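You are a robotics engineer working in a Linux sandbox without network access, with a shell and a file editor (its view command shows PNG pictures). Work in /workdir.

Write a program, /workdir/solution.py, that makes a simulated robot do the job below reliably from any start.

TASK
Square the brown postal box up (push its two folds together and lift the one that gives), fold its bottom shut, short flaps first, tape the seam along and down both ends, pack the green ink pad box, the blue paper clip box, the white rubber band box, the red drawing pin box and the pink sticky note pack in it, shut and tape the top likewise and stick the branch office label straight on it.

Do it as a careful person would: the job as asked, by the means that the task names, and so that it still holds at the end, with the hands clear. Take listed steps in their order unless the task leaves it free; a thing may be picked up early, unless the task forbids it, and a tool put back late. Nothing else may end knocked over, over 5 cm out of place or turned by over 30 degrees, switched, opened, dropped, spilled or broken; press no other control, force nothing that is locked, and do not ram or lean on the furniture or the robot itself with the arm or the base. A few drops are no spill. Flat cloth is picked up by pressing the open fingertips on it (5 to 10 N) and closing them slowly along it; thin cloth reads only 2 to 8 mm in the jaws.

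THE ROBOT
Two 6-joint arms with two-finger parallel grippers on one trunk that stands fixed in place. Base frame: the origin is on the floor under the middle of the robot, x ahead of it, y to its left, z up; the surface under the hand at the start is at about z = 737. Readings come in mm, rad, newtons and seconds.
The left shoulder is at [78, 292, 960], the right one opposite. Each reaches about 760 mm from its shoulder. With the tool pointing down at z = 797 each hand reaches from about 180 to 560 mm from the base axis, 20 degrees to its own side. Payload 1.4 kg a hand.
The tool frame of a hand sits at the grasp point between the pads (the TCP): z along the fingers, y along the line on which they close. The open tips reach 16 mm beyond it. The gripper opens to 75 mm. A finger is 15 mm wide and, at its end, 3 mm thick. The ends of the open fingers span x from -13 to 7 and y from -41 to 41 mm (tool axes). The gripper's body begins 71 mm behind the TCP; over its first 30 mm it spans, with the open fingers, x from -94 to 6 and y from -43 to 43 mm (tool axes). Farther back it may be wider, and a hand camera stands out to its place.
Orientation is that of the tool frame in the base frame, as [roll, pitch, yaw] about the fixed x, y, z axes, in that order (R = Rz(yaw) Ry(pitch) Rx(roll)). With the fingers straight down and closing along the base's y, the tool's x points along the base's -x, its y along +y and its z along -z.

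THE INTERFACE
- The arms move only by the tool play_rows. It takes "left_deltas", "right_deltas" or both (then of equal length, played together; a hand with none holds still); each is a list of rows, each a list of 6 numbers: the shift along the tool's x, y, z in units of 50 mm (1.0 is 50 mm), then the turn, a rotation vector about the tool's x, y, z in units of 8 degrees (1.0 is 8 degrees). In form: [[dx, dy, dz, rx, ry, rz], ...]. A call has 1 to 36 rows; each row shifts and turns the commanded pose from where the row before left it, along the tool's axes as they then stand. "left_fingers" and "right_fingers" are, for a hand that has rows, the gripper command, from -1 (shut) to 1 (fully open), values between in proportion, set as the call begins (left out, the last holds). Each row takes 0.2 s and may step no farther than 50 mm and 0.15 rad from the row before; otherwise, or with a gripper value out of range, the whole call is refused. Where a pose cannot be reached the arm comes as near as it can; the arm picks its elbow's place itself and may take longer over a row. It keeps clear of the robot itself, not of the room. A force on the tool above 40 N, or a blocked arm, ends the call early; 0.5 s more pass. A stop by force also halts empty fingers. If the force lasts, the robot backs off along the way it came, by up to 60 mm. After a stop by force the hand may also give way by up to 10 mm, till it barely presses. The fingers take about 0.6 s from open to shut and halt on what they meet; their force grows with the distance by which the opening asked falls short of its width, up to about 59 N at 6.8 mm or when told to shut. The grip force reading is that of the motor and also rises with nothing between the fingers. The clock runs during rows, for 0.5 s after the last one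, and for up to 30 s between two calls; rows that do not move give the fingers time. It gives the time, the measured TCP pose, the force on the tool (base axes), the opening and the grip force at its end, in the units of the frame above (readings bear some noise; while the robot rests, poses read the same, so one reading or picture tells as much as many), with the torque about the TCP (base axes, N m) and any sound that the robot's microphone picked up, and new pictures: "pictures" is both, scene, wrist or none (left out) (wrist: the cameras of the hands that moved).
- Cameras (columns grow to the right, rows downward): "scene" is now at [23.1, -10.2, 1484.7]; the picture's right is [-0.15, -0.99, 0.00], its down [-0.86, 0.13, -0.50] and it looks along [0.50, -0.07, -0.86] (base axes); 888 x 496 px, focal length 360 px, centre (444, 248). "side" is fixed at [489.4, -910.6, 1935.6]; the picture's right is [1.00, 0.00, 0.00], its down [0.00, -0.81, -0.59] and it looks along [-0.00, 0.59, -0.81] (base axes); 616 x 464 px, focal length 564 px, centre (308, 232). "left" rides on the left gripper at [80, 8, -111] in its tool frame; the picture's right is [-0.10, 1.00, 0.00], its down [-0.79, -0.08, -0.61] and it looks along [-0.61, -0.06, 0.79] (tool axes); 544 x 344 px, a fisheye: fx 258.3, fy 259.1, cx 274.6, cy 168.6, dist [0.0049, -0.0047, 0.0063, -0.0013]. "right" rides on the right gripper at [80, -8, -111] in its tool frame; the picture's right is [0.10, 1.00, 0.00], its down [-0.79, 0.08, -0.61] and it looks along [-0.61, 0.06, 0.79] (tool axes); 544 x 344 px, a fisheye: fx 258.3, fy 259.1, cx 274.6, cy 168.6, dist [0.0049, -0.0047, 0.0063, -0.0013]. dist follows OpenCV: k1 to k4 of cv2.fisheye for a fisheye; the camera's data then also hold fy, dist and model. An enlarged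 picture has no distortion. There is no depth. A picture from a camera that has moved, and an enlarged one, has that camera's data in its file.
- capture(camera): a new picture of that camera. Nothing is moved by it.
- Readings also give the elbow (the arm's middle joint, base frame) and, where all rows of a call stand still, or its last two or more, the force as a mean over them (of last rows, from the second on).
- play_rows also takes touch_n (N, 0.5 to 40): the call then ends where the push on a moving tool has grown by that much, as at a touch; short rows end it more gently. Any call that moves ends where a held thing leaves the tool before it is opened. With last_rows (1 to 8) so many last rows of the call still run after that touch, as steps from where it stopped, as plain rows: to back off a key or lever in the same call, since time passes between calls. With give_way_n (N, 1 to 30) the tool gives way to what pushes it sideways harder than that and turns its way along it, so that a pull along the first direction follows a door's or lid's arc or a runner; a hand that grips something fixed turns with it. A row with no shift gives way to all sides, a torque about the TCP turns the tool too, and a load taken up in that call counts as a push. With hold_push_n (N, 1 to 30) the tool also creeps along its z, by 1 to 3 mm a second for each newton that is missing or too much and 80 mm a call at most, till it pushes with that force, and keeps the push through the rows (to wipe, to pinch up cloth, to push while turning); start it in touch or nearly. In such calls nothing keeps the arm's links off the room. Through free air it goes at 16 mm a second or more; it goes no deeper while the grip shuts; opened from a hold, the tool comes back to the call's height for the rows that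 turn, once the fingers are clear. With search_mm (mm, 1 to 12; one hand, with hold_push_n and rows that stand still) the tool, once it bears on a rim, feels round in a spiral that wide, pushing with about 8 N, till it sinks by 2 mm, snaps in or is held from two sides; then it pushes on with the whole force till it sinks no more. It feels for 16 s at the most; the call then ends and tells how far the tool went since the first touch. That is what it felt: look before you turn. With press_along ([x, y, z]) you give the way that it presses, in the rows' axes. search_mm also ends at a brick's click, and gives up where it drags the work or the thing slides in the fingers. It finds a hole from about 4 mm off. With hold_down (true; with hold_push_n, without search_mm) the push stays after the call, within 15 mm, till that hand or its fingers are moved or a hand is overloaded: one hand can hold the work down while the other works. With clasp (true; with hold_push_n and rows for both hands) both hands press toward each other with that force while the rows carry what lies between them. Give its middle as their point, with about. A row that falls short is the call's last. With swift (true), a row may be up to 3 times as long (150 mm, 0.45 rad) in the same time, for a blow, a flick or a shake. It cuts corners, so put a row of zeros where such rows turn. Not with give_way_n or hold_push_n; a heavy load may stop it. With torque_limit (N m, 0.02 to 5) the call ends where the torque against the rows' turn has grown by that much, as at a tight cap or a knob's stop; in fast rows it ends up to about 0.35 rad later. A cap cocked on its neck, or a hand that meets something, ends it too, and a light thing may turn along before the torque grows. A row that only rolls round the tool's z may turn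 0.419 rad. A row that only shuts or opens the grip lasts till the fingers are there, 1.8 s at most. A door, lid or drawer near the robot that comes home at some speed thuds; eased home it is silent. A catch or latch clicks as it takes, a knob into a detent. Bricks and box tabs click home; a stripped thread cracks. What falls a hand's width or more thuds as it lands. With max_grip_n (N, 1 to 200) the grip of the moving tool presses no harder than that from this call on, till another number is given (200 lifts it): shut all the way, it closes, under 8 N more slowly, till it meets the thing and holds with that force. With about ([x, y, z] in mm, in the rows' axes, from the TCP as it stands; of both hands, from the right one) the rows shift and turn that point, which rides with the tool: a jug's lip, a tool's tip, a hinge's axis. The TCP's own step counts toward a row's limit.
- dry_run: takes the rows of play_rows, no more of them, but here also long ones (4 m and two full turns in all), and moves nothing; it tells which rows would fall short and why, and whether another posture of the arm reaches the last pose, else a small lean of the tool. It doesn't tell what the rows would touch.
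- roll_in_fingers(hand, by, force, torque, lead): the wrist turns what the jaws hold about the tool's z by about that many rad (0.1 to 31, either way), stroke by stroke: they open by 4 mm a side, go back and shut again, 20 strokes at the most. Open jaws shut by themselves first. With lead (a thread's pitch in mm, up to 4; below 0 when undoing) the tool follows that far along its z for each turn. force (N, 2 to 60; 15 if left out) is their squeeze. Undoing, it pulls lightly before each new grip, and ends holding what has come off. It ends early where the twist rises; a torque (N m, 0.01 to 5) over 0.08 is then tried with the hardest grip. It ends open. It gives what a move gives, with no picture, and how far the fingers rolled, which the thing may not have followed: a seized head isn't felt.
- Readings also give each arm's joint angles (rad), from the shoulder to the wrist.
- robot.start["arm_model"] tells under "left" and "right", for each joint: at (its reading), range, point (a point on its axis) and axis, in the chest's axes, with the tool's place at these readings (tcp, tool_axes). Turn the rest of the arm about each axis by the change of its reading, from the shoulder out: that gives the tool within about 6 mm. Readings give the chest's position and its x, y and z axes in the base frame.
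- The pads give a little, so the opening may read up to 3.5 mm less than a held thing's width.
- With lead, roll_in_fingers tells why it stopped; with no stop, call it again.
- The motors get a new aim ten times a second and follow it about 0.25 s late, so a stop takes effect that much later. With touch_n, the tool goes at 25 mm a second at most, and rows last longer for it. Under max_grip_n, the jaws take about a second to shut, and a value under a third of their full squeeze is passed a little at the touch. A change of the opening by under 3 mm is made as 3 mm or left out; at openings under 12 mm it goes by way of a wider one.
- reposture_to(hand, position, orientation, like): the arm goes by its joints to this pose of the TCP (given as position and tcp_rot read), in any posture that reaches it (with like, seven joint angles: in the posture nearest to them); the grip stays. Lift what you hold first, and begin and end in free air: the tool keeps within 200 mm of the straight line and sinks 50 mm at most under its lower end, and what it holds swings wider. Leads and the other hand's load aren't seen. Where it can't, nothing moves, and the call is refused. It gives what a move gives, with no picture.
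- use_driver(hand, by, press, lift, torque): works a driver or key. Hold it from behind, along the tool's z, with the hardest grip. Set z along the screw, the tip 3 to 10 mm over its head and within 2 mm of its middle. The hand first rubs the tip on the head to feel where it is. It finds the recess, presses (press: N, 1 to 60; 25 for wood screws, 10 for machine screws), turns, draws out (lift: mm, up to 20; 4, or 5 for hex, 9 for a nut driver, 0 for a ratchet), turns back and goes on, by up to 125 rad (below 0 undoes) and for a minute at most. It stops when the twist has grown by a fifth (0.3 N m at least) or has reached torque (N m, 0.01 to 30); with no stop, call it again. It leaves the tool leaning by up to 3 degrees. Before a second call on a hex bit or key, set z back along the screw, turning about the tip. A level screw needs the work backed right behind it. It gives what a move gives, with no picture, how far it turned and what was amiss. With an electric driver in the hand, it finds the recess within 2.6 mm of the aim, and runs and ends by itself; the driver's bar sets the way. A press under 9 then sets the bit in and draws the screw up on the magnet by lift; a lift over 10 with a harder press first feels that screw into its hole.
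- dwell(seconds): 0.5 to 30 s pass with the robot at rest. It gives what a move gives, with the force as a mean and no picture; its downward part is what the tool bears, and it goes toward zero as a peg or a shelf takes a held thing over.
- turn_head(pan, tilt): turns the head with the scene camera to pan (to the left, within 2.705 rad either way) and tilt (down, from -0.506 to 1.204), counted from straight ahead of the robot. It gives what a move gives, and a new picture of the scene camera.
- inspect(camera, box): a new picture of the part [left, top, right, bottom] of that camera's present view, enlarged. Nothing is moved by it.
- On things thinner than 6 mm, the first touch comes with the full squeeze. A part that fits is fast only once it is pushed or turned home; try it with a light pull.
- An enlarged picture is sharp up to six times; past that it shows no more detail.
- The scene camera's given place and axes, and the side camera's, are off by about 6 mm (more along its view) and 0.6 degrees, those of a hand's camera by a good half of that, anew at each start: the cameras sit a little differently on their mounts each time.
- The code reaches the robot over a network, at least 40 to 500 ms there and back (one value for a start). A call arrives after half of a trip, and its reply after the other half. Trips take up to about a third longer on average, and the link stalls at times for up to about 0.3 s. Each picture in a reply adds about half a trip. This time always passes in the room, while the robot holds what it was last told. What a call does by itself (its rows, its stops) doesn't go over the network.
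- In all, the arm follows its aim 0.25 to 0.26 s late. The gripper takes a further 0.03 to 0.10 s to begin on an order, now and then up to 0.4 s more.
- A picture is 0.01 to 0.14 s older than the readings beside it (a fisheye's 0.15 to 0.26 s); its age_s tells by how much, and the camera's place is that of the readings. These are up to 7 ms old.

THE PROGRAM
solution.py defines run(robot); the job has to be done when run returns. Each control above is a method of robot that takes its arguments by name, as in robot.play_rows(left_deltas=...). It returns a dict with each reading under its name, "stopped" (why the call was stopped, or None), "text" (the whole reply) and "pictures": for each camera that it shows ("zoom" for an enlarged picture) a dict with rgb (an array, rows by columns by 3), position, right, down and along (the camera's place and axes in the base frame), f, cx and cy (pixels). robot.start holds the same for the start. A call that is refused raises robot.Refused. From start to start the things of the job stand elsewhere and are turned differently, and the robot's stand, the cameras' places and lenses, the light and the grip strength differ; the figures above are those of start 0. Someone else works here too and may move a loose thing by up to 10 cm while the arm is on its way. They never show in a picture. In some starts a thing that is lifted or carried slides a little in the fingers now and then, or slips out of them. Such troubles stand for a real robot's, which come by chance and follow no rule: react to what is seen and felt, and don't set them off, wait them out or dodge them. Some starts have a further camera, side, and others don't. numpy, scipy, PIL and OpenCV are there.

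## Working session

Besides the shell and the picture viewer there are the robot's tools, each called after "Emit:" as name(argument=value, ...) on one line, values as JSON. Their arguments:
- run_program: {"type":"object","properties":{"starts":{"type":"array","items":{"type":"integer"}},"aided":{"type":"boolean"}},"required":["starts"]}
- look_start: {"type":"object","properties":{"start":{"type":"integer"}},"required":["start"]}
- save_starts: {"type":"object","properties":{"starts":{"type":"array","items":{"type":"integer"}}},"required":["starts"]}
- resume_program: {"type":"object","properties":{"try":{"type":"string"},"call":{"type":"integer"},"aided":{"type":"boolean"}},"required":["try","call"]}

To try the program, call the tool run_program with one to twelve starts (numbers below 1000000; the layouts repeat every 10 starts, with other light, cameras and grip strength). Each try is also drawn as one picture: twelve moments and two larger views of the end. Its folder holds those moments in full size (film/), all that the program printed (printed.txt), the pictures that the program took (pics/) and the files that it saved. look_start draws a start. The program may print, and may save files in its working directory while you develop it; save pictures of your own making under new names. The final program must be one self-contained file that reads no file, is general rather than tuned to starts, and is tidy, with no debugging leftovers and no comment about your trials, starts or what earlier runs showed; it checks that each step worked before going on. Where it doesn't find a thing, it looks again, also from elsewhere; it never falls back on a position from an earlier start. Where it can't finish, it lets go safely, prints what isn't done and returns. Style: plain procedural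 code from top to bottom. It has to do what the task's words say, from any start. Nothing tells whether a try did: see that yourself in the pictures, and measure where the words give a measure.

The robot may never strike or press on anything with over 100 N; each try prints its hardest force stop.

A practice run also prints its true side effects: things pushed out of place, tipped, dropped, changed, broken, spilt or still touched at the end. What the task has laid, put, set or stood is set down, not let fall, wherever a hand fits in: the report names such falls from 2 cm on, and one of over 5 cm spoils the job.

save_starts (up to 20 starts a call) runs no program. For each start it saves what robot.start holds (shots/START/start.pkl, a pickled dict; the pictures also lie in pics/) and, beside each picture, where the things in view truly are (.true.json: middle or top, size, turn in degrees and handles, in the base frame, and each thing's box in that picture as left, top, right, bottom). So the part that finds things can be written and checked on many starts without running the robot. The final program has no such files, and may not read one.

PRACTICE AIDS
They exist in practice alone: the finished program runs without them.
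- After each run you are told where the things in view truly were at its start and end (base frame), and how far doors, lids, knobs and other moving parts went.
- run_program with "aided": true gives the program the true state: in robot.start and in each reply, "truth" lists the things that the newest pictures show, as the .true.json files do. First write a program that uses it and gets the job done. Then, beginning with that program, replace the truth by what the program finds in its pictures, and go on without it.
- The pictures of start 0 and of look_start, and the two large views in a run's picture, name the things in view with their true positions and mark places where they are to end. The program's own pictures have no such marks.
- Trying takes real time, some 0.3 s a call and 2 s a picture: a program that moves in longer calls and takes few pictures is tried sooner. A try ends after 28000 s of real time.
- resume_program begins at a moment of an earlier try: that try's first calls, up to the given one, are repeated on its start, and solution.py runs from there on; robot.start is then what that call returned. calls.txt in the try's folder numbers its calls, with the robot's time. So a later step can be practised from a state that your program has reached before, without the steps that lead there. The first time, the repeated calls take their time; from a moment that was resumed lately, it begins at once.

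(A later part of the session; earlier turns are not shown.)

```bash
cd /workdir && cat src/00_basics.py src/10_arm.py src/20_motion.py src/30_plan.py
```

```text
"""Squares up a flat postal box, shuts and tapes its bottom, packs it, shuts and tapes its top and labels it.

Lengths are in mm, angles in degrees and forces in N. Places are in the base frame unless told otherwise.
"""
import itertools
from collections import namedtuple
from types import SimpleNamespace

import cv2
import numpy as np
from scipy.spatial.transform import Rotation

S = SimpleNamespace()  # all that is known about the robot and the room during a run


class Failed(Exception):
    """A step of the job did not work."""


# ---------------------------------------------------------------- geometry

X, Y, Z = np.eye(3)
NIL = np.zeros(3)


def vec(*values):
    return np.array(values, float)


def cos(angle):
    return np.cos(np.radians(angle))


def sin(angle):
    return np.sin(np.radians(angle))


def atan2(y, x):
    return np.degrees(np.arctan2(y, x))


def wrap(angle, period=360):
    return (angle + period / 2) % period - period / 2


def dot(a, b):
    return (a * b).sum(-1)


def norm(v):
    return np.sqrt(dot(v, v))


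def unit(v):
    return v / (norm(v)[..., None] + 1e-12)


def level(azimuth):
    """The horizontal unit vector with this azimuth."""
    return np.stack([cos(azimuth), sin(azimuth), np.zeros(np.shape(azimuth))], -1)


def azimuth(v):
    return atan2(v[..., 1], v[..., 0])


def turn(axis, angle=1.0):
    """The rotation by angle about a unit axis, or by a rotation vector alone."""
    return Rotation.from_rotvec(np.radians(axis * angle)).as_matrix()


def turn_vector(R):
    return np.degrees(Rotation.from_matrix(R).as_rotvec())


def axes(z, x):
    """The frame with this z axis whose x axis is as near to x as it can be."""
    z = unit(z)
    x = unit(x - z * (x @ z))
    return np.stack([x, np.cross(z, x), z], -1)
# ---------------------------------------------------------------- the arms

HANDS = ("left", "right")
SIDE = {"left": -1, "right": 1}
SHOULDER = {"left": vec(60, 300, 960), "right": vec(60, -300, 960)}
UPPER_ARM, FOREARM, WRIST_LINK, ELBOW_BEND = 264, 252.2, 74, 13.76
WRIST_TO_TCP = vec(44, 0, 166.3)
JOINT_MIN, JOINT_MAX = vec(-148, -88, 24, -88, 10, -118), vec(173, 118, 172, 88, 170, 118)
SOFTNESS = np.degrees(1 / vec(80, 80, 80, 10, 10, 10))  # lag of each motor, degrees per N m
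FRICTION = vec(0.3, 1.0, 0.82, 0.5, 0.68, 0.54)  # lag of each motor while it moves
FLEX = vec(0.04, 0.05, 0.03, 0.4, 0.7, 0.7)  # give between motor and link, degrees per N m
PLAY = vec(0.16, 0.08, 0.02, 0.09, 0.08, 0.09)  # by how much a link trails its motor
SLACK = vec(0, 0, 0, 0.12, 0.03, 0.03)  # by how much the least weight shifts a link
# The errors that differ from run to run, by rows: joint offsets, the camera's seat and the arm's foot (shift, turn).
NO_ERROR = np.zeros((3, 6))
USUAL_ERROR = np.array([[0] * 6, [0] * 6, [0, 0, 0, 0.15, -0.7, 0]])
ERROR_SPREAD = np.array([[0.6, 0.4, 0.7, 2.5, 2.5, 3.5], [3.5, 3.5, 3.5, 0.3, 0.3, 0.3], [5, 4, 3, 0.25, 0.3, 0.1]])
TIP = vec(0, 0, 16)

# The tool point `at` is to be at p, with the tool's axes R, and to push with `force`.
Aim = namedtuple("Aim", "p R force at", defaults=(NIL, TIP))


def shifted(aim, by):
    """The aim moved by a vector, without its push."""
    return Aim(aim.p + by, aim.R, NIL, aim.at)


def pushing(aim, force):
    return aim._replace(force=force)


def footing(hand, error):
    """Where the arm's first joint is and how it is turned; with its own errors unless others are given."""
    foot = (S.arm[hand].error if error is None else error)[2]
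    return SHOULDER[hand] + foot[:3], turn(foot[3:])


def posture(hand, q, error=None):
    """Forward kinematics: the TCP, the tool's axes, and each joint's pivot and axis."""
    side, (foot, tilt) = SIDE[hand], footing(hand, error)
    out, across, up = level(side * q[..., 0]) @ tilt.T, level(side * q[..., 0] + 90) @ tilt.T, tilt @ Z
    pitch = np.cumsum(q[..., 1:4], -1) - vec(0, ELBOW_BEND, 0)
    links = [sin(pitch[..., i, None]) * out + cos(pitch[..., i, None]) * up for i in range(3)]
    shoulder = foot + 20 * out
    elbow = shoulder + UPPER_ARM * links[0]
    wrist = elbow + FOREARM * links[1]
    knuckle = wrist + WRIST_LINK * links[2]
    hinge = np.cross(across, links[2])
    swing, roll = side * (q[..., 4, None] - 90), side * q[..., 5, None]
    z = cos(swing) * links[2] - sin(swing) * across
    x = cos(roll) * hinge + sin(roll) * np.cross(z, hinge)
    R = np.stack([x, np.cross(z, x), z], -1)
    pivots = np.stack([shoulder - 20 * out, shoulder, elbow, wrist, knuckle, knuckle], -2)
    joint_axes = np.stack([side * up + 0 * z, across, across, across, side * hinge, side * z], -2)
    return SimpleNamespace(p=knuckle + R @ WRIST_TO_TCP, R=R, pivots=pivots, axes=joint_axes)


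def joints_for(hand, aims, error=None):
    """Inverse kinematics: the joint angles for a list of aims, and how far each is within the arm's range."""
    side, (foot, tilt) = SIDE[hand], footing(hand, error)
    R = tilt.T @ np.array([aim.R for aim in aims])
    knuckle = (np.array([aim.p - aim.R @ (aim.at + WRIST_TO_TCP) for aim in aims]) - foot) @ tilt
    heading = azimuth(knuckle)
    out = level(heading)
    across = np.cross(Z, out)
    x, z = R[..., 0], R[..., 2]
    link = unit(z - across * dot(z, across)[:, None])
    span = knuckle - WRIST_LINK * link - 20 * out
    bend = np.degrees(np.arccos(np.clip((dot(span, span) - UPPER_ARM**2 - FOREARM**2) / (2 * UPPER_ARM * FOREARM), -1, 1)))
    q2 = 90 - atan2(span[:, 2], dot(span, out)) - atan2(FOREARM * sin(bend), UPPER_ARM + FOREARM * cos(bend))
    q3 = bend + ELBOW_BEND
    q4 = wrap(90 - q2 - q3 - atan2(link[:, 2], dot(link, out)))
    hinge = np.cross(across, link)
    swing = atan2(-dot(z, across), dot(z, link))
    roll = atan2(dot(np.cross(hinge, x), z), dot(hinge, x))
    q = np.stack([side * heading, q2, q3, q4, 90 + side * swing, side * roll], -1)
    return q, np.minimum(np.minimum(q - JOINT_MIN, JOINT_MAX - q).min(-1), (512 - norm(span)) / 2)


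def torques(arm, point, force):
    """What a force at a point does to each joint, in N m."""
    return dot(arm.axes, np.cross(point[..., None, :] - arm.pivots, force[..., None, :])) / 1000


def weight_torques(arm):
    """What the arm's own weight does to each joint."""
    pivots = np.moveaxis(arm.pivots, -2, 0)
    parts = [((pivots[i] + pivots[i + 1]) / 2, weight, i) for i, weight in ((1, 12), (2, 9), (3, 4.5), (4, 4))]
    parts.append((arm.p + arm.R @ vec(-32, 0, -90), 6, 5))
    return sum(torques(arm, point, -weight * Z) * (np.arange(6) <= last) for point, weight, last in parts)


def sag(hand, q, heading, effort):
    """By how much the links stand beyond their motors, which last moved along heading and exert effort on the work."""
    torque = weight_torques(posture(hand, q)) - effort
    return FLEX * torque + SLACK * np.tanh(torque / 0.05) - PLAY * np.clip(heading, -1, 1)


def load_torques(hand, arm):
    load = S.arm[hand].load
    return torques(arm, arm.p + arm.R @ load.centre, load.weight * Z) if load else np.zeros(6)
# ---------------------------------------------------------------- moving and feeling

# What a hand carries: its weight and, in the tool's frame, its centre and the balls that cover it.
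Load = namedtuple("Load", "weight centre balls")


def read_pose(hand):
    return vec(*S.reply[hand + "_position"]), Rotation.from_euler("xyz", S.reply[hand + "_tcp_rot"]).as_matrix()


def read_joints(hand):
    return joints_for(hand, [Aim(*read_pose(hand), at=NIL)], NO_ERROR)[0][0]


def gap(hand):
    return S.reply[hand + "_finger_gap"]


def true_joints(hand, effort=0):
    arm, q = S.arm[hand], read_joints(hand)
    return q + arm.error[0] + sag(hand, q, arm.heading, effort + load_torques(hand, posture(hand, q)))


def take_over(hand):
    """Carry on from where the arm stands, whatever it was meant to do."""
    arm = S.arm[hand]
    arm.q = true_joints(hand)
    now = posture(hand, arm.q)
    arm.aim = Aim(now.p, now.R, at=NIL)


def feel(hand, at=None):
    """Where the tool truly is and with what force it pushes, from the lag of its motors."""
    arm = S.arm[hand]
    at = arm.aim.at if at is None else at
    now = posture(hand, true_joints(hand))
    lag = joints_for(hand, [arm.sent], NO_ERROR)[0][0] - read_joints(hand)
    lag -= 0.8 * FRICTION * arm.heading.clip(-1, 1) + SOFTNESS * load_torques(hand, now)
    levers = torques(now, now.p + now.R @ at, np.eye(3)).T
    rows = np.vstack([levers * (SOFTNESS / FRICTION)[:, None], np.eye(3) / 20])
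    force = np.linalg.lstsq(rows, np.r_[lag / FRICTION, NIL], rcond=None)[0]
    now = posture(hand, true_joints(hand, levers @ force))
    return Aim(now.p + now.R @ at, now.R, force, at)


def blend(a, b, count):
    """Even steps from the aim a to the aim b."""
    swing = turn_vector(a.R.T @ b.R)
    return [Aim(a.p + (b.p - a.p) * s, a.R @ turn(swing, s), a.force + (b.force - a.force) * s, a.at + (b.at - a.at) * s)
            for s in np.arange(1, count + 1) / count]


def step_count(a, b, mm, deg):
    shift = norm(b.p - a.p - a.R @ (b.at - a.at))
    return int(np.ceil(max(shift / mm, norm(turn_vector(a.R.T @ b.R)) / deg, norm(b.force - a.force) / 4, 1e-6)))


def commands(hand, aims):
    """The poses to ask for so that the soft arm truly follows the aims and pushes as they say."""
    arm = S.arm[hand]
    q = joints_for(hand, aims)[0]
    headings = []
    for step in np.diff(q, axis=0, prepend=[arm.q]):
        arm.heading = arm.heading + (np.sign(step) - arm.heading) * np.minimum(1, abs(step) / 0.4)
        headings.append(arm.heading)
    arm.q, arm.aim = q[-1], aims[-1]
    poses = posture(hand, q)
    effort = torques(poses, np.array([a.p for a in aims]), np.array([a.force for a in aims])) + load_torques(hand, poses)
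    q = q - arm.error[0] - sag(hand, q, headings, effort) + FRICTION * headings + SOFTNESS * effort
    poses = posture(hand, np.clip(q, JOINT_MIN, JOINT_MAX), NO_ERROR)
    return [Aim(p, R, at=NIL) for p, R in zip(poses.p, poses.R)]


def play(paths, gaps=None, **options):
    """Send one aim a row for each hand in paths; gaps sets the fingers as the first row begins."""
    rows = {hand: [] for hand in paths}
    for goals in zip(*[commands(hand, aims) for hand, aims in paths.items()]):
        count = max(step_count(S.arm[hand].sent, goal, 49, 8.4) for hand, goal in zip(paths, goals))
        for hand, goal in zip(paths, goals):
            for pose in blend(S.arm[hand].sent, goal, count):
                last, S.arm[hand].sent = S.arm[hand].sent, pose
                rows[hand].append(np.r_[(pose.p - last.p) @ last.R / 50, turn_vector(last.R.T @ pose.R) / 8].tolist())
    for hand, opening in (gaps or {}).items():
        S.arm[hand].gap = opening
        options[hand + "_fingers"] = float(opening / 37.5 - 1)
    for first in range(0, max(map(len, rows.values())), 36):
        S.reply = S.robot.play_rows(**{hand + "_deltas": rows[hand][first:first + 36] for hand in rows}, **options)
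        if S.reply["stopped"]:
            for hand in paths:
                S.arm[hand].sent = Aim(*read_pose(hand), at=NIL)
                take_over(hand)
            raise Failed("the move was stopped: " + str(S.reply["stopped"]))


def move(paths, mm=25, deg=6, rest=1, **options):
    """Go straight through lists of aims, one for each hand; the hands pass their n-th aims together."""
    rows = {hand: [S.arm[hand].aim] for hand in paths}
    for index in range(max(map(len, paths.values()))):
        goals = {hand: aims[min(index, len(aims) - 1)] for hand, aims in paths.items()}
        count = max(step_count(rows[hand][-1], goal, mm, deg) for hand, goal in goals.items())
        for hand, goal in goals.items():
            rows[hand] += blend(rows[hand][-1], goal, count)
    play({hand: aims[1:] + aims[-1:] * rest for hand, aims in rows.items()}, **options)


def fingers(hand, opening, rows=3, **options):
    play({hand: [S.arm[hand].aim] * rows}, gaps={hand: opening}, **options)


def settle(*hands, within=1.2):
    """Nudge joints that friction has left short, till the free tools are where they are meant to be."""
    for _ in range(3):
        astray = []
        for hand in hands:
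            arm, q = S.arm[hand], true_joints(hand)
            if norm(posture(hand, q).p - posture(hand, arm.q).p) > within:
                short = arm.q - q
                lead = np.sign(short) * np.maximum(np.sign(short) * (arm.heading + short / FRICTION), 0.7)
                arm.heading = np.where(abs(short) > 0.07, np.clip(lead, -2.5, 2.5), arm.heading)
                astray.append(hand)
        if not astray:
            return
        play({hand: [S.arm[hand].aim] * 2 for hand in astray})
# ---------------------------------------------------------------- keeping clear of things

Solid = namedtuple("Solid", "centre R half")
# Balls (x, y, z, radius) that cover the gripper's body and camera, and one finger from its pad outward.
HAND_BALLS = np.array([(x, y, -86, 27) for x in (-16, -72) for y in (-21, 21)]
                      + [(-44, 0, -122, 34), (10, 0, -126, 15), (38, 0, -126, 15), (64, 0, -126, 15), (89, 0, -123, 27)], float)
FINGER_BALLS = np.array([(0, 2, 10, 7), (-6, 4, -8, 12), (-10, 7, -32, 17), (-36, 4, -36, 15), (-12, 9, -56, 20), (-58, 2, -60, 20)], float)


def cover(hand, q):
    """Balls that cover the arm, from its foot out to its load: their centres for each row of q, and their radii."""
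    arm = S.arm[hand]
    poses = posture(hand, q)
    line = poses.pivots - 190 * Z * (np.arange(6) == 0)[:, None]
    centres, radii = [], []
    for joint, (count, radius) in enumerate(((3, 52), (4, 48), (5, 40), (2, 36))):
        along = np.arange(1, count + 1)[:, None] / count
        centres.append(line[:, joint, None] * (1 - along) + line[:, joint + 1, None] * along)
        radii += [radius] * count
    finger = FINGER_BALLS + vec(0, arm.gap / 2, 0, 0)
    balls = np.vstack([HAND_BALLS, finger, finger * vec(1, -1, 1, 1)] + ([arm.load.balls] if arm.load else []))
    centres.append(poses.p[:, None] + balls[:, :3] @ poses.R.transpose(0, 2, 1))
    return np.concatenate(centres, 1), np.r_[radii, balls[:, 3]]


def distance(solid, points):
    beyond = abs((points - solid.centre) @ solid.R) - solid.half
    return norm(np.maximum(beyond, 0)) + np.minimum(beyond.max(-1), 0)


def between(a, a_radii, b, b_radii):
    """The room between two sets of balls, row by row."""
    squares = dot(a, a)[:, :, None] + dot(b, b)[:, None] - 2 * a @ b.transpose(0, 2, 1)
    return (np.sqrt(abs(squares)) - a_radii[:, None] - b_radii).min((1, 2))


def clearance(q, touching=(), moving=HANDS):
    """The least room around the moving arms for each row of joint angles in q, which holds them by hand."""
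    covers = {hand: cover(hand, angles) for hand, angles in q.items()}
    room = [between(*covers["left"], *covers["right"])] if len(q) == 2 else []
    for centres, radii in [covers[hand] for hand in q if hand in moving]:
        room.append(between(centres[:, :10], radii[:10], centres[:, 14:], radii[14:]))
        centres, radii = centres[:, 4:], radii[4:]
        room += [(distance(solid, centres) - radii).min(1) for name in S.solids if name not in touching for solid in S.solids[name]]
        room.append((centres[..., 2] - radii - S.table)[:, radii > (14 if "table" in touching else 0)].min(1))
    return np.min(np.broadcast_arrays(*room), 0)


def ease(paths, touching=()):
    """How easily the arms can follow these aims: the least of their spare range (degrees) and room (mm)."""
    solved = {hand: joints_for(hand, aims) for hand, aims in paths.items()}
    spare = min(margin.min() for _, margin in solved.values())
    if spare < -15:
        return spare
    return min(spare, clearance({hand: q for hand, (q, _) in solved.items()}, touching).min())


def easiest(choices, paths_for, touching=(), enough=12):
    """The first of the choices whose paths are easy enough, else the easiest one."""
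    best, best_ease = None, -np.inf
    for choice in choices:
        value = ease(paths_for(choice), touching)
        if value > best_ease:
            best, best_ease = choice, value
        if value >= enough:
            break
    if best_ease < -4:
        raise Failed("the arms have no room or reach for the next move")
    return best


def by_preference(*ranges):
    """All combinations of the values, those with early values first."""
    picks = sorted(itertools.product(*[range(len(values)) for values in ranges]), key=lambda pick: sum(i * i for i in pick))
    return [tuple(values[i] for values, i in zip(ranges, pick)) for pick in picks]


PACE = vec(4.5, 5, 6, 7, 7, 8)  # how far each joint goes in one row of a free move


def travel(goals, rest=1, pace=1.0, **options):
    """Take the hands through free air to their goals, round whatever is in the way."""
    for hand, opening in options.get("gaps", {}).items():
        S.arm[hand].gap = opening
    start = np.array([S.arm[hand].q for hand in HANDS])
    end = np.array([joints_for(hand, [goals[hand]])[0][0] if hand in goals else S.arm[hand].q for hand in HANDS])
    moving = np.array([[hand in goals] for hand in HANDS])

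    def rows_of(stops):
        legs = [np.linspace(a, b, int(np.ceil((abs(b - a) / PACE).max() / pace)) + 1)[1:] for a, b in zip(stops, stops[1:])]
        return np.concatenate([[stops[0]]] + legs)

    def shortfall(rows):
        rows = np.insert(rows, np.arange(1, len(rows)), (rows[1:] + rows[:-1]) / 2, 0)
        room = clearance(dict(zip(HANDS, rows.transpose(1, 0, 2))), moving=goals)
        ramp = 2.0 * np.arange(len(rows)) - 2
        return (np.minimum(22, np.minimum(room[0] + ramp, room[-1] + ramp[::-1])) - room).max()

    random = np.random.default_rng(0)
    routes = [[start, end]]
    for spread in np.linspace(3, 35, 500):
        shares = np.sort(random.uniform(-0.2, 1.2, (2, 2, 1)), 0).clip(0, 1)[:random.integers(1, 3)]
        detours = start + (end - start) * shares + moving * spread * (random.normal(size=(len(shares), 2, 6)) * 0.6 - vec(0, 0.7, 0.3, 0, 0, 0))
        routes.append([start, *np.where(moving, np.clip(detours, JOINT_MIN + 8, JOINT_MAX - 8), start), end])
    best, least = None, np.inf
    for rows in sorted(map(rows_of, routes), key=len):
        value = shortfall(rows)
        if value < least:
            best, least = rows, value
        if value <= 0:
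            break
    if least > 15:
        raise Failed("there is no free way for the arms")
    paths = {}
    for hand, goal in goals.items():
        poses = posture(hand, best[1:-1, HANDS.index(hand)])
        paths[hand] = [Aim(p, R, at=NIL) for p, R in zip(poses.p, poses.R)] + [goal] * (1 + rest)
    play(paths, **options)
```

```bash
cd /workdir && cat src/40_camera.py src/45_survey.py src/50_fit.py
```

```text
# ---------------------------------------------------------------- pictures

CAMERA_SEAT = vec(80, 0, -111)


def view_of(picture, camera):
    """A picture with its lens and its place as read; a hand's picture also keeps the arm's posture."""
    view = SimpleNamespace(camera=camera, rgb=picture["rgb"], centre=vec(picture["cx"], picture["cy"]),
                           focal=vec(picture["f"], picture.get("fy", picture["f"])),
                           bend=picture["dist"] if picture.get("model") == "fisheye" else None)
    view.seat = vec(*picture["position"]), axes(vec(*picture["along"]), vec(*picture["right"]))
    view.covers = [cover(hand, S.arm[hand].q[None]) for hand in HANDS]
    if camera in HANDS:
        arm, (p, R) = S.arm[camera], read_pose(camera)
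        view.seat = (view.seat[0] - p) @ R, R.T @ view.seat[1]
        view.meant, q = posture(camera, arm.q), read_joints(camera)
        view.q = q + sag(camera, q, arm.heading, torques(view.meant, arm.aim.p, arm.aim.force) + load_torques(camera, view.meant))
    place_view(view, S.arm[camera].error if camera in HANDS else S.scene_error)
    return view


def place_view(view, error):
    """Work out where a picture was truly taken from."""
    p, R = view.seat[0] + error[1, :3], turn(error[1, 3:]) @ view.seat[1]
    if view.camera in HANDS:
        view.tool = posture(view.camera, view.q + error[0], error)
        p, R = view.tool.p + view.tool.R @ p, view.tool.R @ R
    view.p, view.R = p, R


def fisheye_stretch(view, angle):
    return 1 + sum(k * angle ** (2 * i + 2) for i, k in enumerate(view.bend))


def project(view, points):
    """The pixels at which points show."""
    local = (points - view.p) @ view.R
    if view.bend is None:
        scale = 1 / np.maximum(local[..., 2], 1e-3)
    else:
        aside = norm(local[..., :2]) + 1e-9
        angle = np.minimum(np.arctan2(aside, local[..., 2]), 1.7)
        scale = angle * fisheye_stretch(view, angle) / aside
    return view.centre + view.focal * local[..., :2] * scale[..., None]


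def sight(view, pixels):
    """The unit rays through pixels, in the camera's own axes."""
    flat = (pixels - view.centre) / view.focal
    depth = np.ones(flat.shape[:-1])
    if view.bend is not None:
        angle = radius = norm(flat) + 1e-9
        for _ in range(4):
            angle = radius / fisheye_stretch(view, angle)
        depth = radius / np.tan(angle)
    return unit(np.concatenate([flat, depth[..., None]], -1))


def at_height(view, pixels, height):
    """Where the rays through pixels meet a level plane."""
    rays = sight(view, pixels) @ view.R.T
    return view.p + rays * ((height - view.p[2]) / np.minimum(rays[..., 2], -1e-3))[..., None]


def sample(image, pixels):
    """The image's values at a two-dimensional array of pixels."""
    return cv2.remap(image, pixels.clip(-9, 9999).astype(np.float32), None, cv2.INTER_LINEAR)


def photo(camera):
    """A new picture; the arms are to be at rest."""
    S.view[camera] = view_of(S.robot.capture(camera=camera)["pictures"][camera], camera)
    return S.view[camera]


def close_up(camera, point, radius):
    """A new, enlarged picture of what lies round a point."""
    whole = S.view[camera]
    size = vec(*whole.rgb.shape[1::-1])
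    half = size / 2 * min(1, 2 * whole.focal[0] * radius / norm(point - whole.p) / size[1])
    middle = np.clip(project(whole, point), half, size - half)
    reply = S.robot.inspect(camera=camera, box=[int(value) for value in np.r_[middle - half, middle + half]])
    return view_of(reply["pictures"]["zoom"], camera)


def looking_at(point, reach, heading, dip, roll):
    """The aim that shows a point clear of the fingers, seen along a heading and dip, the camera on the side roll."""
    ray = cos(dip) * level(heading) - sin(dip) * Z
    return Aim(point - reach * ray, axes(ray, level(roll)) @ turn(Y, 20), at=CAMERA_SEAT)


def look_from(goals):
    """Take the hands to these aims and return their pictures from there."""
    travel(goals, rest=4, pictures="wrist")
    for hand in goals:
        S.view[hand] = view_of(S.reply["pictures"][hand], hand)
    return [S.view[hand] for hand in goals]
# ---------------------------------------------------------------- calibrating the arms and cameras

# Joint angles from which either hand sees the table, varied enough to tell the errors of all joints apart.
SURVEY = [(21, 33, 61, 76, 81, 3), (32, 36, 77, 79, 123, 56), (6, 29, 80, 71, 109, 94), (7, 13, 131, 0, 61, 103),
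          (-24, 14, 135, 17, 26, 83), (12, -48, 150, 32, 83, 80), (-10, 13, 88, 69, 98, 14), (27, 29, 92, 45, 66, -60),
          (15, 0, 131, 13, 63, -103), (60, 2, 153, 8, 150, -103), (45, 20, 127, 43, 142, -80), (5, 16, 85, 71, 88, -30)]
WORK_AREA = vec(480, 0, 750)


def landmarks(view, centre, up, half_up, half_across):
    """Distinct spots of a picture laid out on a plane: their places on it, their pixels and their descriptors."""
    points = centre + np.arange(-half_up, half_up)[:, None, None] * up + np.arange(-half_across, half_across)[:, None] * Y
    grey = sample(cv2.cvtColor(view.rgb, cv2.COLOR_RGB2GRAY), project(view, points))
    sift = cv2.SIFT_create(1200, contrastThreshold=0.012, edgeThreshold=8)
    spots = sift.detect(grey, cv2.erode((grey > 0).astype(np.uint8), np.ones((9, 9))))
    spots = list({spot.pt: spot for spot in spots if spot.size < 30}.values())
    for spot in spots:
        spot.angle = 0
    spots, descriptors = sift.compute(grey, spots)
    flat = np.array([spot.pt for spot in spots]).reshape(-1, 2)
    places = points[0, 0] + flat @ np.array([Y, up])
    return SimpleNamespace(flat=flat, places=places, pixels=project(view, places), looks=descriptors)


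def squared_gaps(a, b):
    return dot(a, a)[:, None] + dot(b, b) - 2 * a @ b.T


def matches(a, b):
    """Index pairs of the landmarks that two pictures share."""
    if min(len(a.flat), len(b.flat)) < 12:
        return []
    unlike = np.where(squared_gaps(a.flat, b.flat) < 170**2, squared_gaps(a.looks, b.looks), 1e9)
    nearest, two = unlike.argmin(1), np.partition(unlike, 1, axis=1)
    mutual = unlike.argmin(0)[nearest] == np.arange(len(nearest))
    mine = np.flatnonzero(mutual & (two[:, 0] < np.minimum(0.6 * two[:, 1], 220**2)))
    agree = cv2.findFundamentalMat(a.flat[mine], b.flat[nearest[mine]], cv2.FM_RANSAC, 1.5, 0.999)[1] if len(mine) >= 15 else None
    return [(i, nearest[i]) for i in mine[agree[:, 0] > 0]] if agree is not None and agree.sum() >= 13 else []


def tracks(views):
    """Spots seen in three pictures or more; for each sighting the spot's number, the view's, the pixel and a rough place."""
    spots = []
    for plane in ((WORK_AREA + 60 * X, X, 360, 660), (vec(780, 100, 870), unit(vec(0.4, 0, 1)), 240, 540)):
        found = [landmarks(view, *plane) for view in views]
        groups = {}
        for a, b in itertools.combinations(range(len(views)), 2):
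            for i, j in matches(found[a], found[b]):
                joined = groups.get((a, i), frozenset([(a, i)])) | groups.get((b, j), frozenset([(b, j)]))
                if len({view for view, _ in joined}) == len(joined):
                    groups.update(dict.fromkeys(joined, joined))
        spots += [[(view, found[view].pixels[i], found[view].places[i]) for view, i in group]
                  for group in set(groups.values()) if len(group) >= 3]
    if len(spots) < 40:
        raise Failed("too little of the table was seen to calibrate the arms")
    return [np.array(column) for column in zip(*[(spot, *seen) for spot, track in enumerate(spots) for seen in track])]


def view_slopes(view):
    """How a view's place (mm) and bearing (degrees) change with each of its errors."""
    if view.camera not in HANDS:
        return np.eye(6, 18, 6)
    tool = view.tool
    joints = np.hstack([np.radians(np.cross(tool.axes, view.p - tool.pivots)), tool.axes]).T
    tilts = np.hstack([np.radians(np.cross(np.eye(3), view.p - tool.pivots[0])), np.eye(3)]).T
    return np.hstack([joints, np.kron(np.eye(2), tool.R), np.eye(6, 3), tilts])


def calibrate(views):
    """Bundle adjustment: find the errors with which all pictures agree. Returns the spots that were seen."""
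    spot, index, pixels, places = tracks(views)
    rays = np.array([sight(views[i], pixel) for i, pixel in zip(index, pixels)])
    count = len(views)
    # The unknowns are the errors of the two arms and the scene camera, then a little joint noise for each picture.
    owners = np.eye(3)[[(HANDS + ("scene",)).index(view.camera) for view in views]]
    errors_of = np.hstack([np.kron(owners, np.eye(18)), np.kron(np.eye(count), np.eye(18, 6))]).reshape(count, 18, -1)
    usual = np.r_[np.ravel([USUAL_ERROR, USUAL_ERROR, NO_ERROR]), np.zeros(6 * count)]
    stiffness = 1 / np.r_[np.ravel([ERROR_SPREAD, ERROR_SPREAD, 2 * ERROR_SPREAD]), np.full(6 * count, 0.03)] ** 2
    unknowns = usual.copy()

    def per_spot(values):
        return np.add.reduceat(values, np.flatnonzero(np.diff(spot, prepend=-1)))

    points = per_spot(places) / np.bincount(spot)[:, None]
    for step in range(18):
        for view, error in zip(views, errors_of @ unknowns):
            place_view(view, error.reshape(3, 6))
        offset = points[spot] - np.array([view.p for view in views])[index]
        seen = np.einsum("nij,nj->ni", np.array([view.R for view in views])[index], rays)
        miss = unit(offset) - seen
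        trust = (norm(offset) > 60) / (1 + (norm(miss) / max(0.004, 0.1 * 0.6**step)) ** 2) ** (1 + (step > 7))
        weight = np.sqrt(trust)[:, None, None] / 0.002
        by_point = weight * (np.eye(3) - unit(offset)[:, :, None] * unit(offset)[:, None]) / norm(offset)[:, None, None]
        by_view = np.zeros((len(spot), 3, count, 6))
        by_view[np.arange(len(spot)), :, index] = np.dstack([-by_point, weight * np.radians(np.cross(np.eye(3), seen[:, None]))])
        rows = np.dstack([by_view.reshape(len(spot), 3, -1), weight * miss[..., None]])
        looseness = np.linalg.inv(per_spot(by_point @ by_point) + 1e-5 * np.eye(3))
        follow = looseness @ per_spot(by_point @ rows)
        rows = (rows - by_point @ follow[spot]).reshape(-1, 6 * count + 1)
        normal = rows.T @ rows
        slopes = np.vstack([view_slopes(view) @ own for view, own in zip(views, errors_of)])
        change = -np.linalg.solve(slopes.T @ normal[:-1, :-1] @ slopes + np.diag(stiffness),
                                  slopes.T @ normal[:-1, -1] + stiffness * (unknowns - usual)) * (step > 0)
        unknowns += change
        points -= np.clip(follow @ np.r_[slopes @ change, 1], -60, 60)
    if np.median(norm(miss)) > 0.004:
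        raise Failed("the pictures do not agree, so the arms are not calibrated")
    S.arm["left"].error, S.arm["right"].error, S.scene_error = unknowns[:54].reshape(3, 3, 6)
    for hand in HANDS:
        take_over(hand)
    S.fit = SimpleNamespace(miss=norm(miss), index=index)  # DEV
    return points[(per_spot(trust) > 0.6 * np.bincount(spot)) & (np.trace(looseness, axis1=1, axis2=2) < 25)]
# ---------------------------------------------------------------- fitting shapes to the edges in pictures

DIRECTIONS = 12
SPREADS = (7, 3, 0)  # pixels by which an edge may be missed, from the rough search to the fine one


def arm_mask(view):
    """Which pixels show an arm, or nothing."""
    height, width = view.rgb.shape[:2]
    rays = sight(view, np.mgrid[2:width:4, 2:height:4].T - 0.5) @ view.R.T
    mask = np.zeros(rays.shape[:2], bool)
    for hand, (centres, radii) in zip(HANDS, view.covers):
        if hand == view.camera:
            centres = (centres - view.meant.p) @ view.meant.R @ view.tool.R.T + view.tool.p
        reach = norm(centres[0] - view.p)
        apart = reach > radii + 25
        mask |= (rays @ unit(centres[0, apart] - view.p).T > np.sqrt(1 - ((radii + 3) / reach)[apart] ** 2)).any(-1)
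    rim = cv2.dilate(cv2.erode((view.rgb.max(-1) < 4).astype(np.uint8), np.ones((5, 5))), np.ones((15, 15)))
    return (cv2.resize(mask.astype(np.uint8), (width, height)) | rim) > 0


def edge_maps(view):
    """For each spread and direction, how much each pixel speaks for an edge (above 0) or against one."""
    tone = cv2.GaussianBlur(np.log(view.rgb + np.float32(15)), (0, 0), 1.1)
    slope = {order: cv2.Sobel(tone, -1, *order, scale=sum(order) / 8) for order in ((1, 0), (0, 1), (2, 0), (1, 1), (0, 2))}
    steps = []
    for angle in np.arange(DIRECTIONS) * 180 / DIRECTIONS:
        c, s, (v, u) = float(cos(angle)), float(sin(angle)), np.mgrid[-5:6, -5:6]
        streak = np.exp(-(u * c + v * s) ** 2 / 30 - (v * c - u * s) ** 2 / 0.5)
        step = cv2.filter2D(slope[0, 1] * c - slope[1, 0] * s, -1, streak)
        line = cv2.filter2D(slope[0, 2] * c * c - slope[1, 1] * 2 * c * s + slope[2, 0] * s * s, -1, streak)
        steps.append(np.sqrt(cv2.transform(step * step + 2.5 * line * line, np.ones((1, 3)))))
    peak = cv2.dilate(np.max(steps, 0), np.ones((5, 5))) + 1e-6
    shown = ~arm_mask(view)
    grain = 2 * np.percentile(peak[shown], 35) if shown.any() else 1
    clear = (np.array(steps) / peak) ** 3 * peak**2 / (peak**2 + grain**2) * shown
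    maps = []
    for spread in SPREADS:
        disc = cv2.getStructuringElement(cv2.MORPH_ELLIPSE, (spread + 1 + spread % 2,) * 2)
        layers = np.array([cv2.GaussianBlur(cv2.dilate(layer, disc), (0, 0), 0.5 + spread / 3) for layer in clear])
        maps.append(((layers - cv2.blur(layers.mean(0), (31, 31)) - 0.1) * shown).astype(np.float32))
    return maps


def placed(faces, values):
    """Shapes set down at the x, y, z and yaw that begin each row of values."""
    turns = turn(Z, values[:, 3:4]).transpose(0, 2, 1)
    return (faces.reshape(len(faces), -1, 3) @ turns + values[:, None, :3]).reshape(len(values), *faces.shape[1:])


def hidden(view, points, faces):
    """Which points lie behind one of the rectangular faces."""
    sides = faces[:, [1, 3]] - faces[:, :1]
    normal = unit(np.cross(sides[:, 0], sides[:, 1]))
    rays = unit(points - view.p)[..., None, :]
    depth = dot(faces[:, 0] - view.p, normal) / (dot(rays, normal) + 1e-9)
    shares = dot((view.p + rays * depth[..., None] - faces[:, 0])[..., None, :], sides) / dot(sides, sides)
    return ((abs(shares - 0.5) < 0.52).all(-1) & (depth > 0) & (depth < norm(points - view.p)[..., None] - 8)).any(-1)


def edge_support(views, maps, shape, around, count):
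    """A measure of how well the edges of a shape, as far as they show at the values around, lie on the pictures' edges."""
    shares = ((np.arange(count) + 0.5) / count)[:, None]

    def edges(values):
        faces = placed(shape(values[:, 4:]), values)
        return faces, faces.reshape(len(faces), -1, 1, 3), (np.roll(faces, 1, 2) - faces).reshape(len(faces), -1, 1, 3)

    faces, starts, runs = edges(around[None])
    points = (starts + runs * shares)[0]
    weights = [~hidden(view, points, faces[0]) * norm(runs[0]) for view in views]

    def support(values):
        _, starts, runs = edges(values)
        total = seen = 0
        for view, layers, weight in zip(views, maps, weights):
            used = weight.any(1)
            pixels = project(view, starts[:, used] + runs[:, used] * shares)
            layer = np.round(azimuth(np.gradient(pixels, axis=2)) * DIRECTIONS / 180) % DIRECTIONS
            inside = (pixels[..., 1] > 0) & (pixels[..., 1] < layers.shape[1] - 1)
            pixels[..., 1] += layer * layers.shape[1]
            marks = sample(layers.reshape(-1, layers.shape[2]), pixels.reshape(len(values), -1, 2)) * inside.reshape(len(values), -1)
            total, seen = total + marks @ weight[used].ravel(), seen + (marks != 0) @ weight[used].ravel()
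        return total / count, total / (seen + 100 * count)

    return support


def fit(views, shape, guess, leeway, tries=6000):
    """The values (x, y, z, yaw, then the shape's own) within guess +- leeway that fit best, and how well they fit."""
    random = np.random.default_rng(0)
    maps = list(zip(*[edge_maps(view) for view in views]))
    stride = np.minimum(leeway / 2, np.r_[6, 6, 4, 3, [8] * (len(guess) - 4)])
    pool = guess + leeway * random.uniform(-1, 1, (tries, len(guess))) * random.choice([0.15, 0.4, 1, 1], (tries, 1))
    pool = pool[np.argsort(-edge_support(views, maps[0], shape, guess, 4)(pool)[0])]
    results = []
    while len(pool) and len(results) < 6:
        values, sway = pool[0], stride
        pool = pool[(abs(pool - values)[:, :4] > 2 * stride[:4] + 1).any(1)]
        for spread in (0, 1, 2):
            support = edge_support(views, maps[spread], shape, values, 5 + 2 * spread)
            for _ in range(4):
                trials = np.clip(values + sway * random.normal(size=(70, len(guess))), guess - leeway, guess + leeway)
                elite = trials[np.argsort(-support(trials)[0])[:8]]
                values, sway = elite.mean(0), (sway + elite.std(0)) / 2
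        results.append((*np.ravel(support(values[None])), values))
    _, quality, values = max(results, key=lambda result: result[0])
    return values, quality
```

```bash
cd /workdir && cat src/55_things.py src/90_main.py
```

```text
# ---------------------------------------------------------------- finding the things

def block(x, y, length, width, bottom, top):
    """The top and the sides of an upright block."""
    lid = vec(x, y, top) + np.array([(-1, -1, 0), (1, -1, 0), (1, 1, 0), (-1, 1, 0)]) * vec(length, width, 0) / 2
    drop = (top - bottom) * Z
    return [lid] + [np.array([a, b, b - drop, a - drop]) for a, b in zip(lid, np.roll(lid, 1, 0)) if top > bottom]


def circle(centre, radius):
    return centre + 1.02 * radius * level(np.arange(0, 360, 30))


def ring(centre, radius):
    """A thin ring, as faces."""
    inner, outer = circle(centre, radius - 0.3), circle(centre, radius + 0.3)
    return [np.array([inner[i - 1], inner[i], outer[i], outer[i - 1]]) for i in range(len(inner))]


# A thing in its own frame: its tint, the patches that have this tint, its faces and the blocks that it fills.
# A tint is log(red / green) and log(blue / green) less those of the table's wood.
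Thing = namedtuple("Thing", "name tint patches faces blocks")
RED, WHITE = (0.72, 0.24), (-0.18, 0.28)


def packet(name, tint, length, width, height):
    faces = block(0, 0, length, width, 0, height)
    return Thing(name, tint, faces[:1], faces, [(0, 0, length, width, 0, height)])


GREEN_BOX = packet("green ink pad box", (-0.8, -0.08), 84, 52, 22)
BLUE_BOX = packet("blue paper clip box", (-0.52, 0.76), 72, 46, 26)
WHITE_BOX = packet("white rubber band box", WHITE, 70, 48, 30)
RED_BOX = packet("red drawing pin box", RED, 60, 44, 28)
PINK_PACK = packet("pink sticky note pack", (0.27, 0.46), 52, 40, 32)
GOODS = (GREEN_BOX, BLUE_BOX, WHITE_BOX, RED_BOX, PINK_PACK)
BOARD_HEIGHT = 8
HUB, HANDLE = vec(36.5, 8.5, 54), (-93.5, -17.7, 120, 20, 12, 46)
GUN = Thing("tape gun", RED, [circle(HUB, 36), block(*HANDLE)[0]], block(*HANDLE) + ring(HUB, 36) + ring(HUB, 54),
            [HANDLE, (36.5, 8.5, 104, 104, 0, 58), (115, -35, 76, 54, 0, 56)])
FEEDER = (26, 0, 118, 120, 0, 74)
LABEL = Thing("branch office label", WHITE, block(0, 0, 114, 76, 75, 75), block(0, 0, 114, 76, 75, 75), [FEEDER, (0, 0, 114, 76, 70, 76)])


def carton(lying, lower_flaps):
    """The postal box's shape, long side along y. Its values: the walls' angle, then the near, far and short upper flaps'."""
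    def faces(values):
        shear, near, far, short = values.T[..., None]
        first = vec(-75, 110, 0) + 0 * shear
        slant = 150 * (sin(shear) * X - cos(shear) * Y)
        corners = [first, first - 220 * Y, first - 220 * Y + slant, first + slant]
        quads = []
        for a, b, rim, upper_flap in zip(corners, corners[1:] + corners[:1], (45.5, 41.5) * 2, (near, short, far, short)):
            run = unit(b - a)
            inward = np.cross(Z, run)
            a, b = a - 2.5 * inward, b - 2.5 * inward
            quads.append((a - rim * Z, b - rim * Z, b + rim * Z, a + rim * Z))
            for up, angle in ((Z, upper_flap), (-Z, lower_flaps)):
                flap = 76 * (cos(angle) * up + sin(angle) * inward)
                hinge = a + rim * up + 2.5 * run, b + rim * up - 2.5 * run
                quads.append((*hinge, hinge[1] + flap, hinge[0] + flap))
        quads = np.array(quads).transpose(2, 0, 1, 3)
        return quads @ turn(Y, 90) + 78.5 * Z if lying else quads + (47.3 if lower_flaps else 121.5) * Z
    return faces


def spot_on(place, point):
    """A point of a thing's own frame in the base frame; a place is x, y, z and yaw."""
    return place[:3] + point @ turn(Z, place[3]).T


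def aim_on(place, aim):
    """An aim of a thing's own frame in the base frame."""
    R = turn(Z, place[3])
    return Aim(place[:3] + R @ aim.p, R @ aim.R, R @ aim.force, aim.at)


def paths_on(place, paths):
    return {hand: [aim_on(place, aim) for aim in aims] for hand, aims in paths.items()}


def solids_of(blocks, place):
    return [Solid(spot_on(place, vec(x, y, (bottom + top) / 2)), turn(Z, place[3]), vec(length, width, top - bottom) / 2)
            for x, y, length, width, bottom, top in blocks]


def note(thing, place):
    S.place[thing.name], S.solids[thing.name] = place, solids_of(thing.blocks, place)


def note_box(**changes):
    """Record the postal box's place, stance or angles, and the room that it now takes."""
    vars(S.box).update(changes)
    corners = carton(S.box.lying, S.box.lower_flaps)(S.box.angles[None]).reshape(-1, 3)
    low, high = corners.min(0), corners.max(0)
    S.solids["box"] = solids_of([(*(low + high)[:2] / 2, *(high - low)[:2], low[2], high[2])], S.box.place)


def tints(view):
    """Each pixel's tint and, third, its brightness, all against the wood and card in the picture."""
    tone = cv2.transform(np.log(cv2.blur(view.rgb, (3, 3)) + np.float32(10)), np.array([(1, -1, 0), (0, -1, 1), [1 / 3] * 3]))
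    wood = (abs(tone[..., 0] - 0.2) < 0.13) & (abs(tone[..., 1] + 0.33) < 0.18)
    return tone - (np.median(tone[wood], 0) if wood.any() else np.float32([0.19, -0.32, 4.85]))


def likeness(view, tint):
    """How much each pixel looks like a tint, from 0 to 1."""
    tone = tints(view)
    if tint == WHITE:
        return np.exp(-(norm(tone[..., :2] - tint) / 0.13) ** 2) * np.clip(3 * tone[..., 2] + 0.7, 0, 1)
    strength = np.clip(tone[..., :2] @ tint / dot(vec(*tint), tint), 0.65, 1.4)
    return np.exp(-(norm(tone[..., :2] - strength[..., None] * tint) / 0.16) ** 2)


def best_views(views, point, count):
    """The views that show most of what is round a point, and largest."""
    def worth(view):
        pixels = project(view, circle(point, 35)[None])
        return sample(np.float32(~arm_mask(view)), pixels).mean() ** 3 * cv2.contourArea(np.float32(pixels[0])) ** 0.5
    return sorted(views, key=worth)[-count:]


def find(thing, views, near, reach, rise=3):
    """The place of a thing within reach of a point on its ground, or None if the pictures do not show it."""
    steps = np.arange(-reach - 170, reach + 170, 2)
    grid = near + steps[:, None, None] * Y + steps[:, None] * X
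    raised = grid + np.mean([patch[0, 2] for patch in thing.patches]) * Z
    votes = seen = 0
    for view in views:
        shown = ~arm_mask(view)
        laid = sample(np.float32(np.dstack([likeness(view, thing.tint) * shown, shown])), project(view, raised))
        steepness = unit(view.p - raised)[..., 2] ** 2
        votes, seen = votes + laid[..., 0] * steepness, seen + laid[..., 1] * steepness
    votes = np.float32(votes / (seen + 0.05))
    best, guess = 0.25, None
    for yaw in range(-180, 180, 6) if thing is GUN else range(-90, 90, 6):
        inside = np.zeros((171, 171), np.float32)
        for patch in thing.patches:
            cv2.fillConvexPoly(inside, np.int32(spot_on(vec(171, 171, 0, yaw), patch)[:, :2] / 2), 1)
        around = cv2.dilate(inside, np.ones((13, 13))) - inside
        match = cv2.filter2D(votes, -1, inside / inside.sum() - around / around.sum()) * (norm(grid - near) <= reach)
        if match.max() > best:
            best, guess = match.max(), np.r_[grid.reshape(-1, 3)[match.argmax()], yaw]
    if guess is None:
        return None
    chosen = best_views(views, spot_on(guess, thing.patches[0].mean(0)), 5)
    place, quality = fit(chosen, lambda values: np.array([thing.faces]), guess, vec(5 + rise, 5 + rise, rise, 7), 300)
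    print("   find", thing.name, place, "match %.2f quality %.2f" % (best, quality))  # DEV
    return place if quality > 0.12 else None


def viewpoint(hand, point, reach, attempt=0):
    """An aim from which a hand sees a point; each further attempt gives another one."""
    ahead = azimuth(point - SHOULDER[hand])

    def paths(choice):
        dip, swing, roll, back = choice
        heading = ahead + SIDE[hand] * swing + (0, 25, -25)[attempt % 3]
        return {hand: [looking_at(point, reach + back + 40 * attempt, heading, dip, heading + 180 + SIDE[hand] * roll)]}
    return paths(easiest(by_preference((66, 58, 50, 42, 34, 26), (0, -15, 15, -30), (0, -30, 30), (0, 40, 80)), paths, enough=15))[hand][0]


def look_for(thing, hand, attempts=3):
    """Find a thing anew near where it was last seen, from several sides if need be."""
    last = S.place[thing.name]
    for attempt in range(attempts):
        views = look_from({hand: viewpoint(hand, last[:3] + 40 * Z, 290, attempt)})
        place = find(thing, views + [close_up("scene", last[:3], 240)], last[:3], 130 + 60 * attempt)
        if place is not None:
            return note(thing, place)
    raise Failed(f"the {thing.name} was not found")


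def fit_box(views, leeway, reach=110, spin=30):
    """Fit the postal box to the pictures; leeway is that of its angles. Tells whether it was found."""
    guess = np.r_[S.box.place[:2], S.table, S.box.place[3], S.box.angles]
    values, quality = fit(views, carton(S.box.lying, S.box.lower_flaps), guess, np.r_[reach, reach, 3, spin, leeway], int(reach * spin * 2))
    print("   box", values, "moved", values[:4] - guess[:4], "quality %.2f" % quality)  # DEV
    if quality > 0.12:
        note_box(place=values[:4], angles=values[4:])
    return quality > 0.12


def look_at_box(leeway=(0, 0, 0, 0), hands=HANDS):
    """Find the postal box anew, from several sides if need be."""
    for attempt in range(3):
        middle = S.solids["box"][0].centre
        views = look_from({hand: viewpoint(hand, middle, 380, attempt) for hand in hands})
        if fit_box(views + [close_up("scene", middle, 240)], leeway, 110 + 30 * attempt, 30 + 20 * attempt):
            return
    raise Failed("the postal box was not found as it should stand")


def card_solid(points):
    """The leaning instruction card, from the spots that stand high over the table."""
    points = points[(points[:, 2] > S.table + 90) & (points[:, 0] > 450)]
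    if len(points) < 20:
        return S.solids["card"]
    trios = np.random.default_rng(0).choice(points, (300, 3))
    normals = unit(np.cross(trios[:, 1] - trios[:, 0], trios[:, 2] - trios[:, 0]) + 1e-6)
    on_plane = abs(dot(points - trios[:, :1], normals[:, None])) < 6
    points = points[on_plane[on_plane.sum(1).argmax()]]
    R = axes(np.linalg.svd(points - points.mean(0))[2][2], Z)
    low, high = (points @ R).min(0) - vec(130, 30, 3), (points @ R).max(0) + vec(30, 30, 3)
    face = Solid(R @ (low + high) / 2, R, (high - low) / 2)
    back = R[:, 2] * np.sign(R[0, 2])
    return [face._replace(centre=face.centre + 60 * back, half=face.half + 60 * Z)]


def survey():
    """Look round with both hands, calibrate, and find everything on the table."""
    views = []
    for angles in SURVEY:
        poses = {hand: posture(hand, vec(*angles)) for hand in HANDS}
        views += look_from({hand: Aim(pose.p, pose.R, at=NIL) for hand, pose in poses.items()})
        if angles[1] < 0:  # with the arms drawn back, the scene camera sees most
            views += [close_up("scene", WORK_AREA + side * Y, 300) for side in (-250, 250)]
    S.views = views  # DEV
    take_stock(views, calibrate(views))


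def take_stock(views, points):
    """Find the table, the things of the job and what stands round them in the survey's pictures."""
    low = points[abs(points[:, 2] - WORK_AREA[2] - 10) < 60, 2]
    ground = np.r_[WORK_AREA[:2], np.percentile(low, 70) - 36]
    for thing in (GREEN_BOX, BLUE_BOX, PINK_PACK, RED_BOX, WHITE_BOX, GUN, LABEL):
        known = [S.place[good.name][:3] for good in GOODS if good.name in S.place]
        near, reach = (np.mean(known, 0), 220) if known and thing in GOODS else (ground + BOARD_HEIGHT * Z * (thing in GOODS), 680)
        place = find(thing, views, near, reach, rise=12)
        if place is None:
            raise Failed(f"the {thing.name} was not found")
        note(thing, place)
    S.table = np.median([S.place[good.name][2] - BOARD_HEIGHT for good in GOODS] + 2 * [S.place[GUN.name][2], S.place[LABEL.name][2]])
    S.solids["card"] = card_solid(points)
    goods = np.array([S.place[good.name] for good in GOODS])
    board = np.r_[goods[:, :2].mean(0), S.table, np.median(goods[:, 3])]
    S.solids["wall"] = solids_of([(0, 410, 2000, 400, -500, 1000)], board)  # the room may end not far beyond the goods
    S.box = SimpleNamespace(place=vec(*(0.6 * board + 0.4 * S.place[GUN.name])[:3], 0), lying=True, lower_flaps=0, angles=vec(2, 0, 0, 0))
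    if not fit_box(best_views(views, S.box.place[:3] - 75 * Y, 5), (0, 0, 0, 0), 200, 45):
        raise Failed("the flat postal box was not found")
    # What lies on the table shows how far it reaches at least.
    feet = [spot_on(S.box.place, carton(True, 0)(S.box.angles[None]).reshape(-1, 3))]
    feet += [spot_on(S.place[thing.name], np.vstack(thing.faces)) for thing in GOODS + (GUN, LABEL)]
    S.table_top = cv2.convexHull(np.float32(np.vstack(feet)[:, :2]))
# ---------------------------------------------------------------- the job

def begin(robot):
    S.robot, S.reply, S.scene_error = robot, robot.start, NO_ERROR
    S.arm = {hand: SimpleNamespace(error=USUAL_ERROR, load=None, gap=gap(hand), heading=np.zeros(6),
                                   sent=Aim(*read_pose(hand), at=NIL)) for hand in HANDS}
    for hand in HANDS:
        take_over(hand)
    S.view = {camera: view_of(robot.start["pictures"][camera], camera) for camera in HANDS + ("scene",)}
    S.table = 825  # until the table has been seen, keep well above it and short of its far half
    S.solids = {"robot": solids_of([(-32, 0, 400, 780, 0, 795), (0, 0, 100, 100, 0, 1500)], np.zeros(4)),
                "card": solids_of([(750, 0, 400, 900, 0, 1020)], np.zeros(4))}
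    S.place = {}


STEPS = [("looking round", survey)]
```

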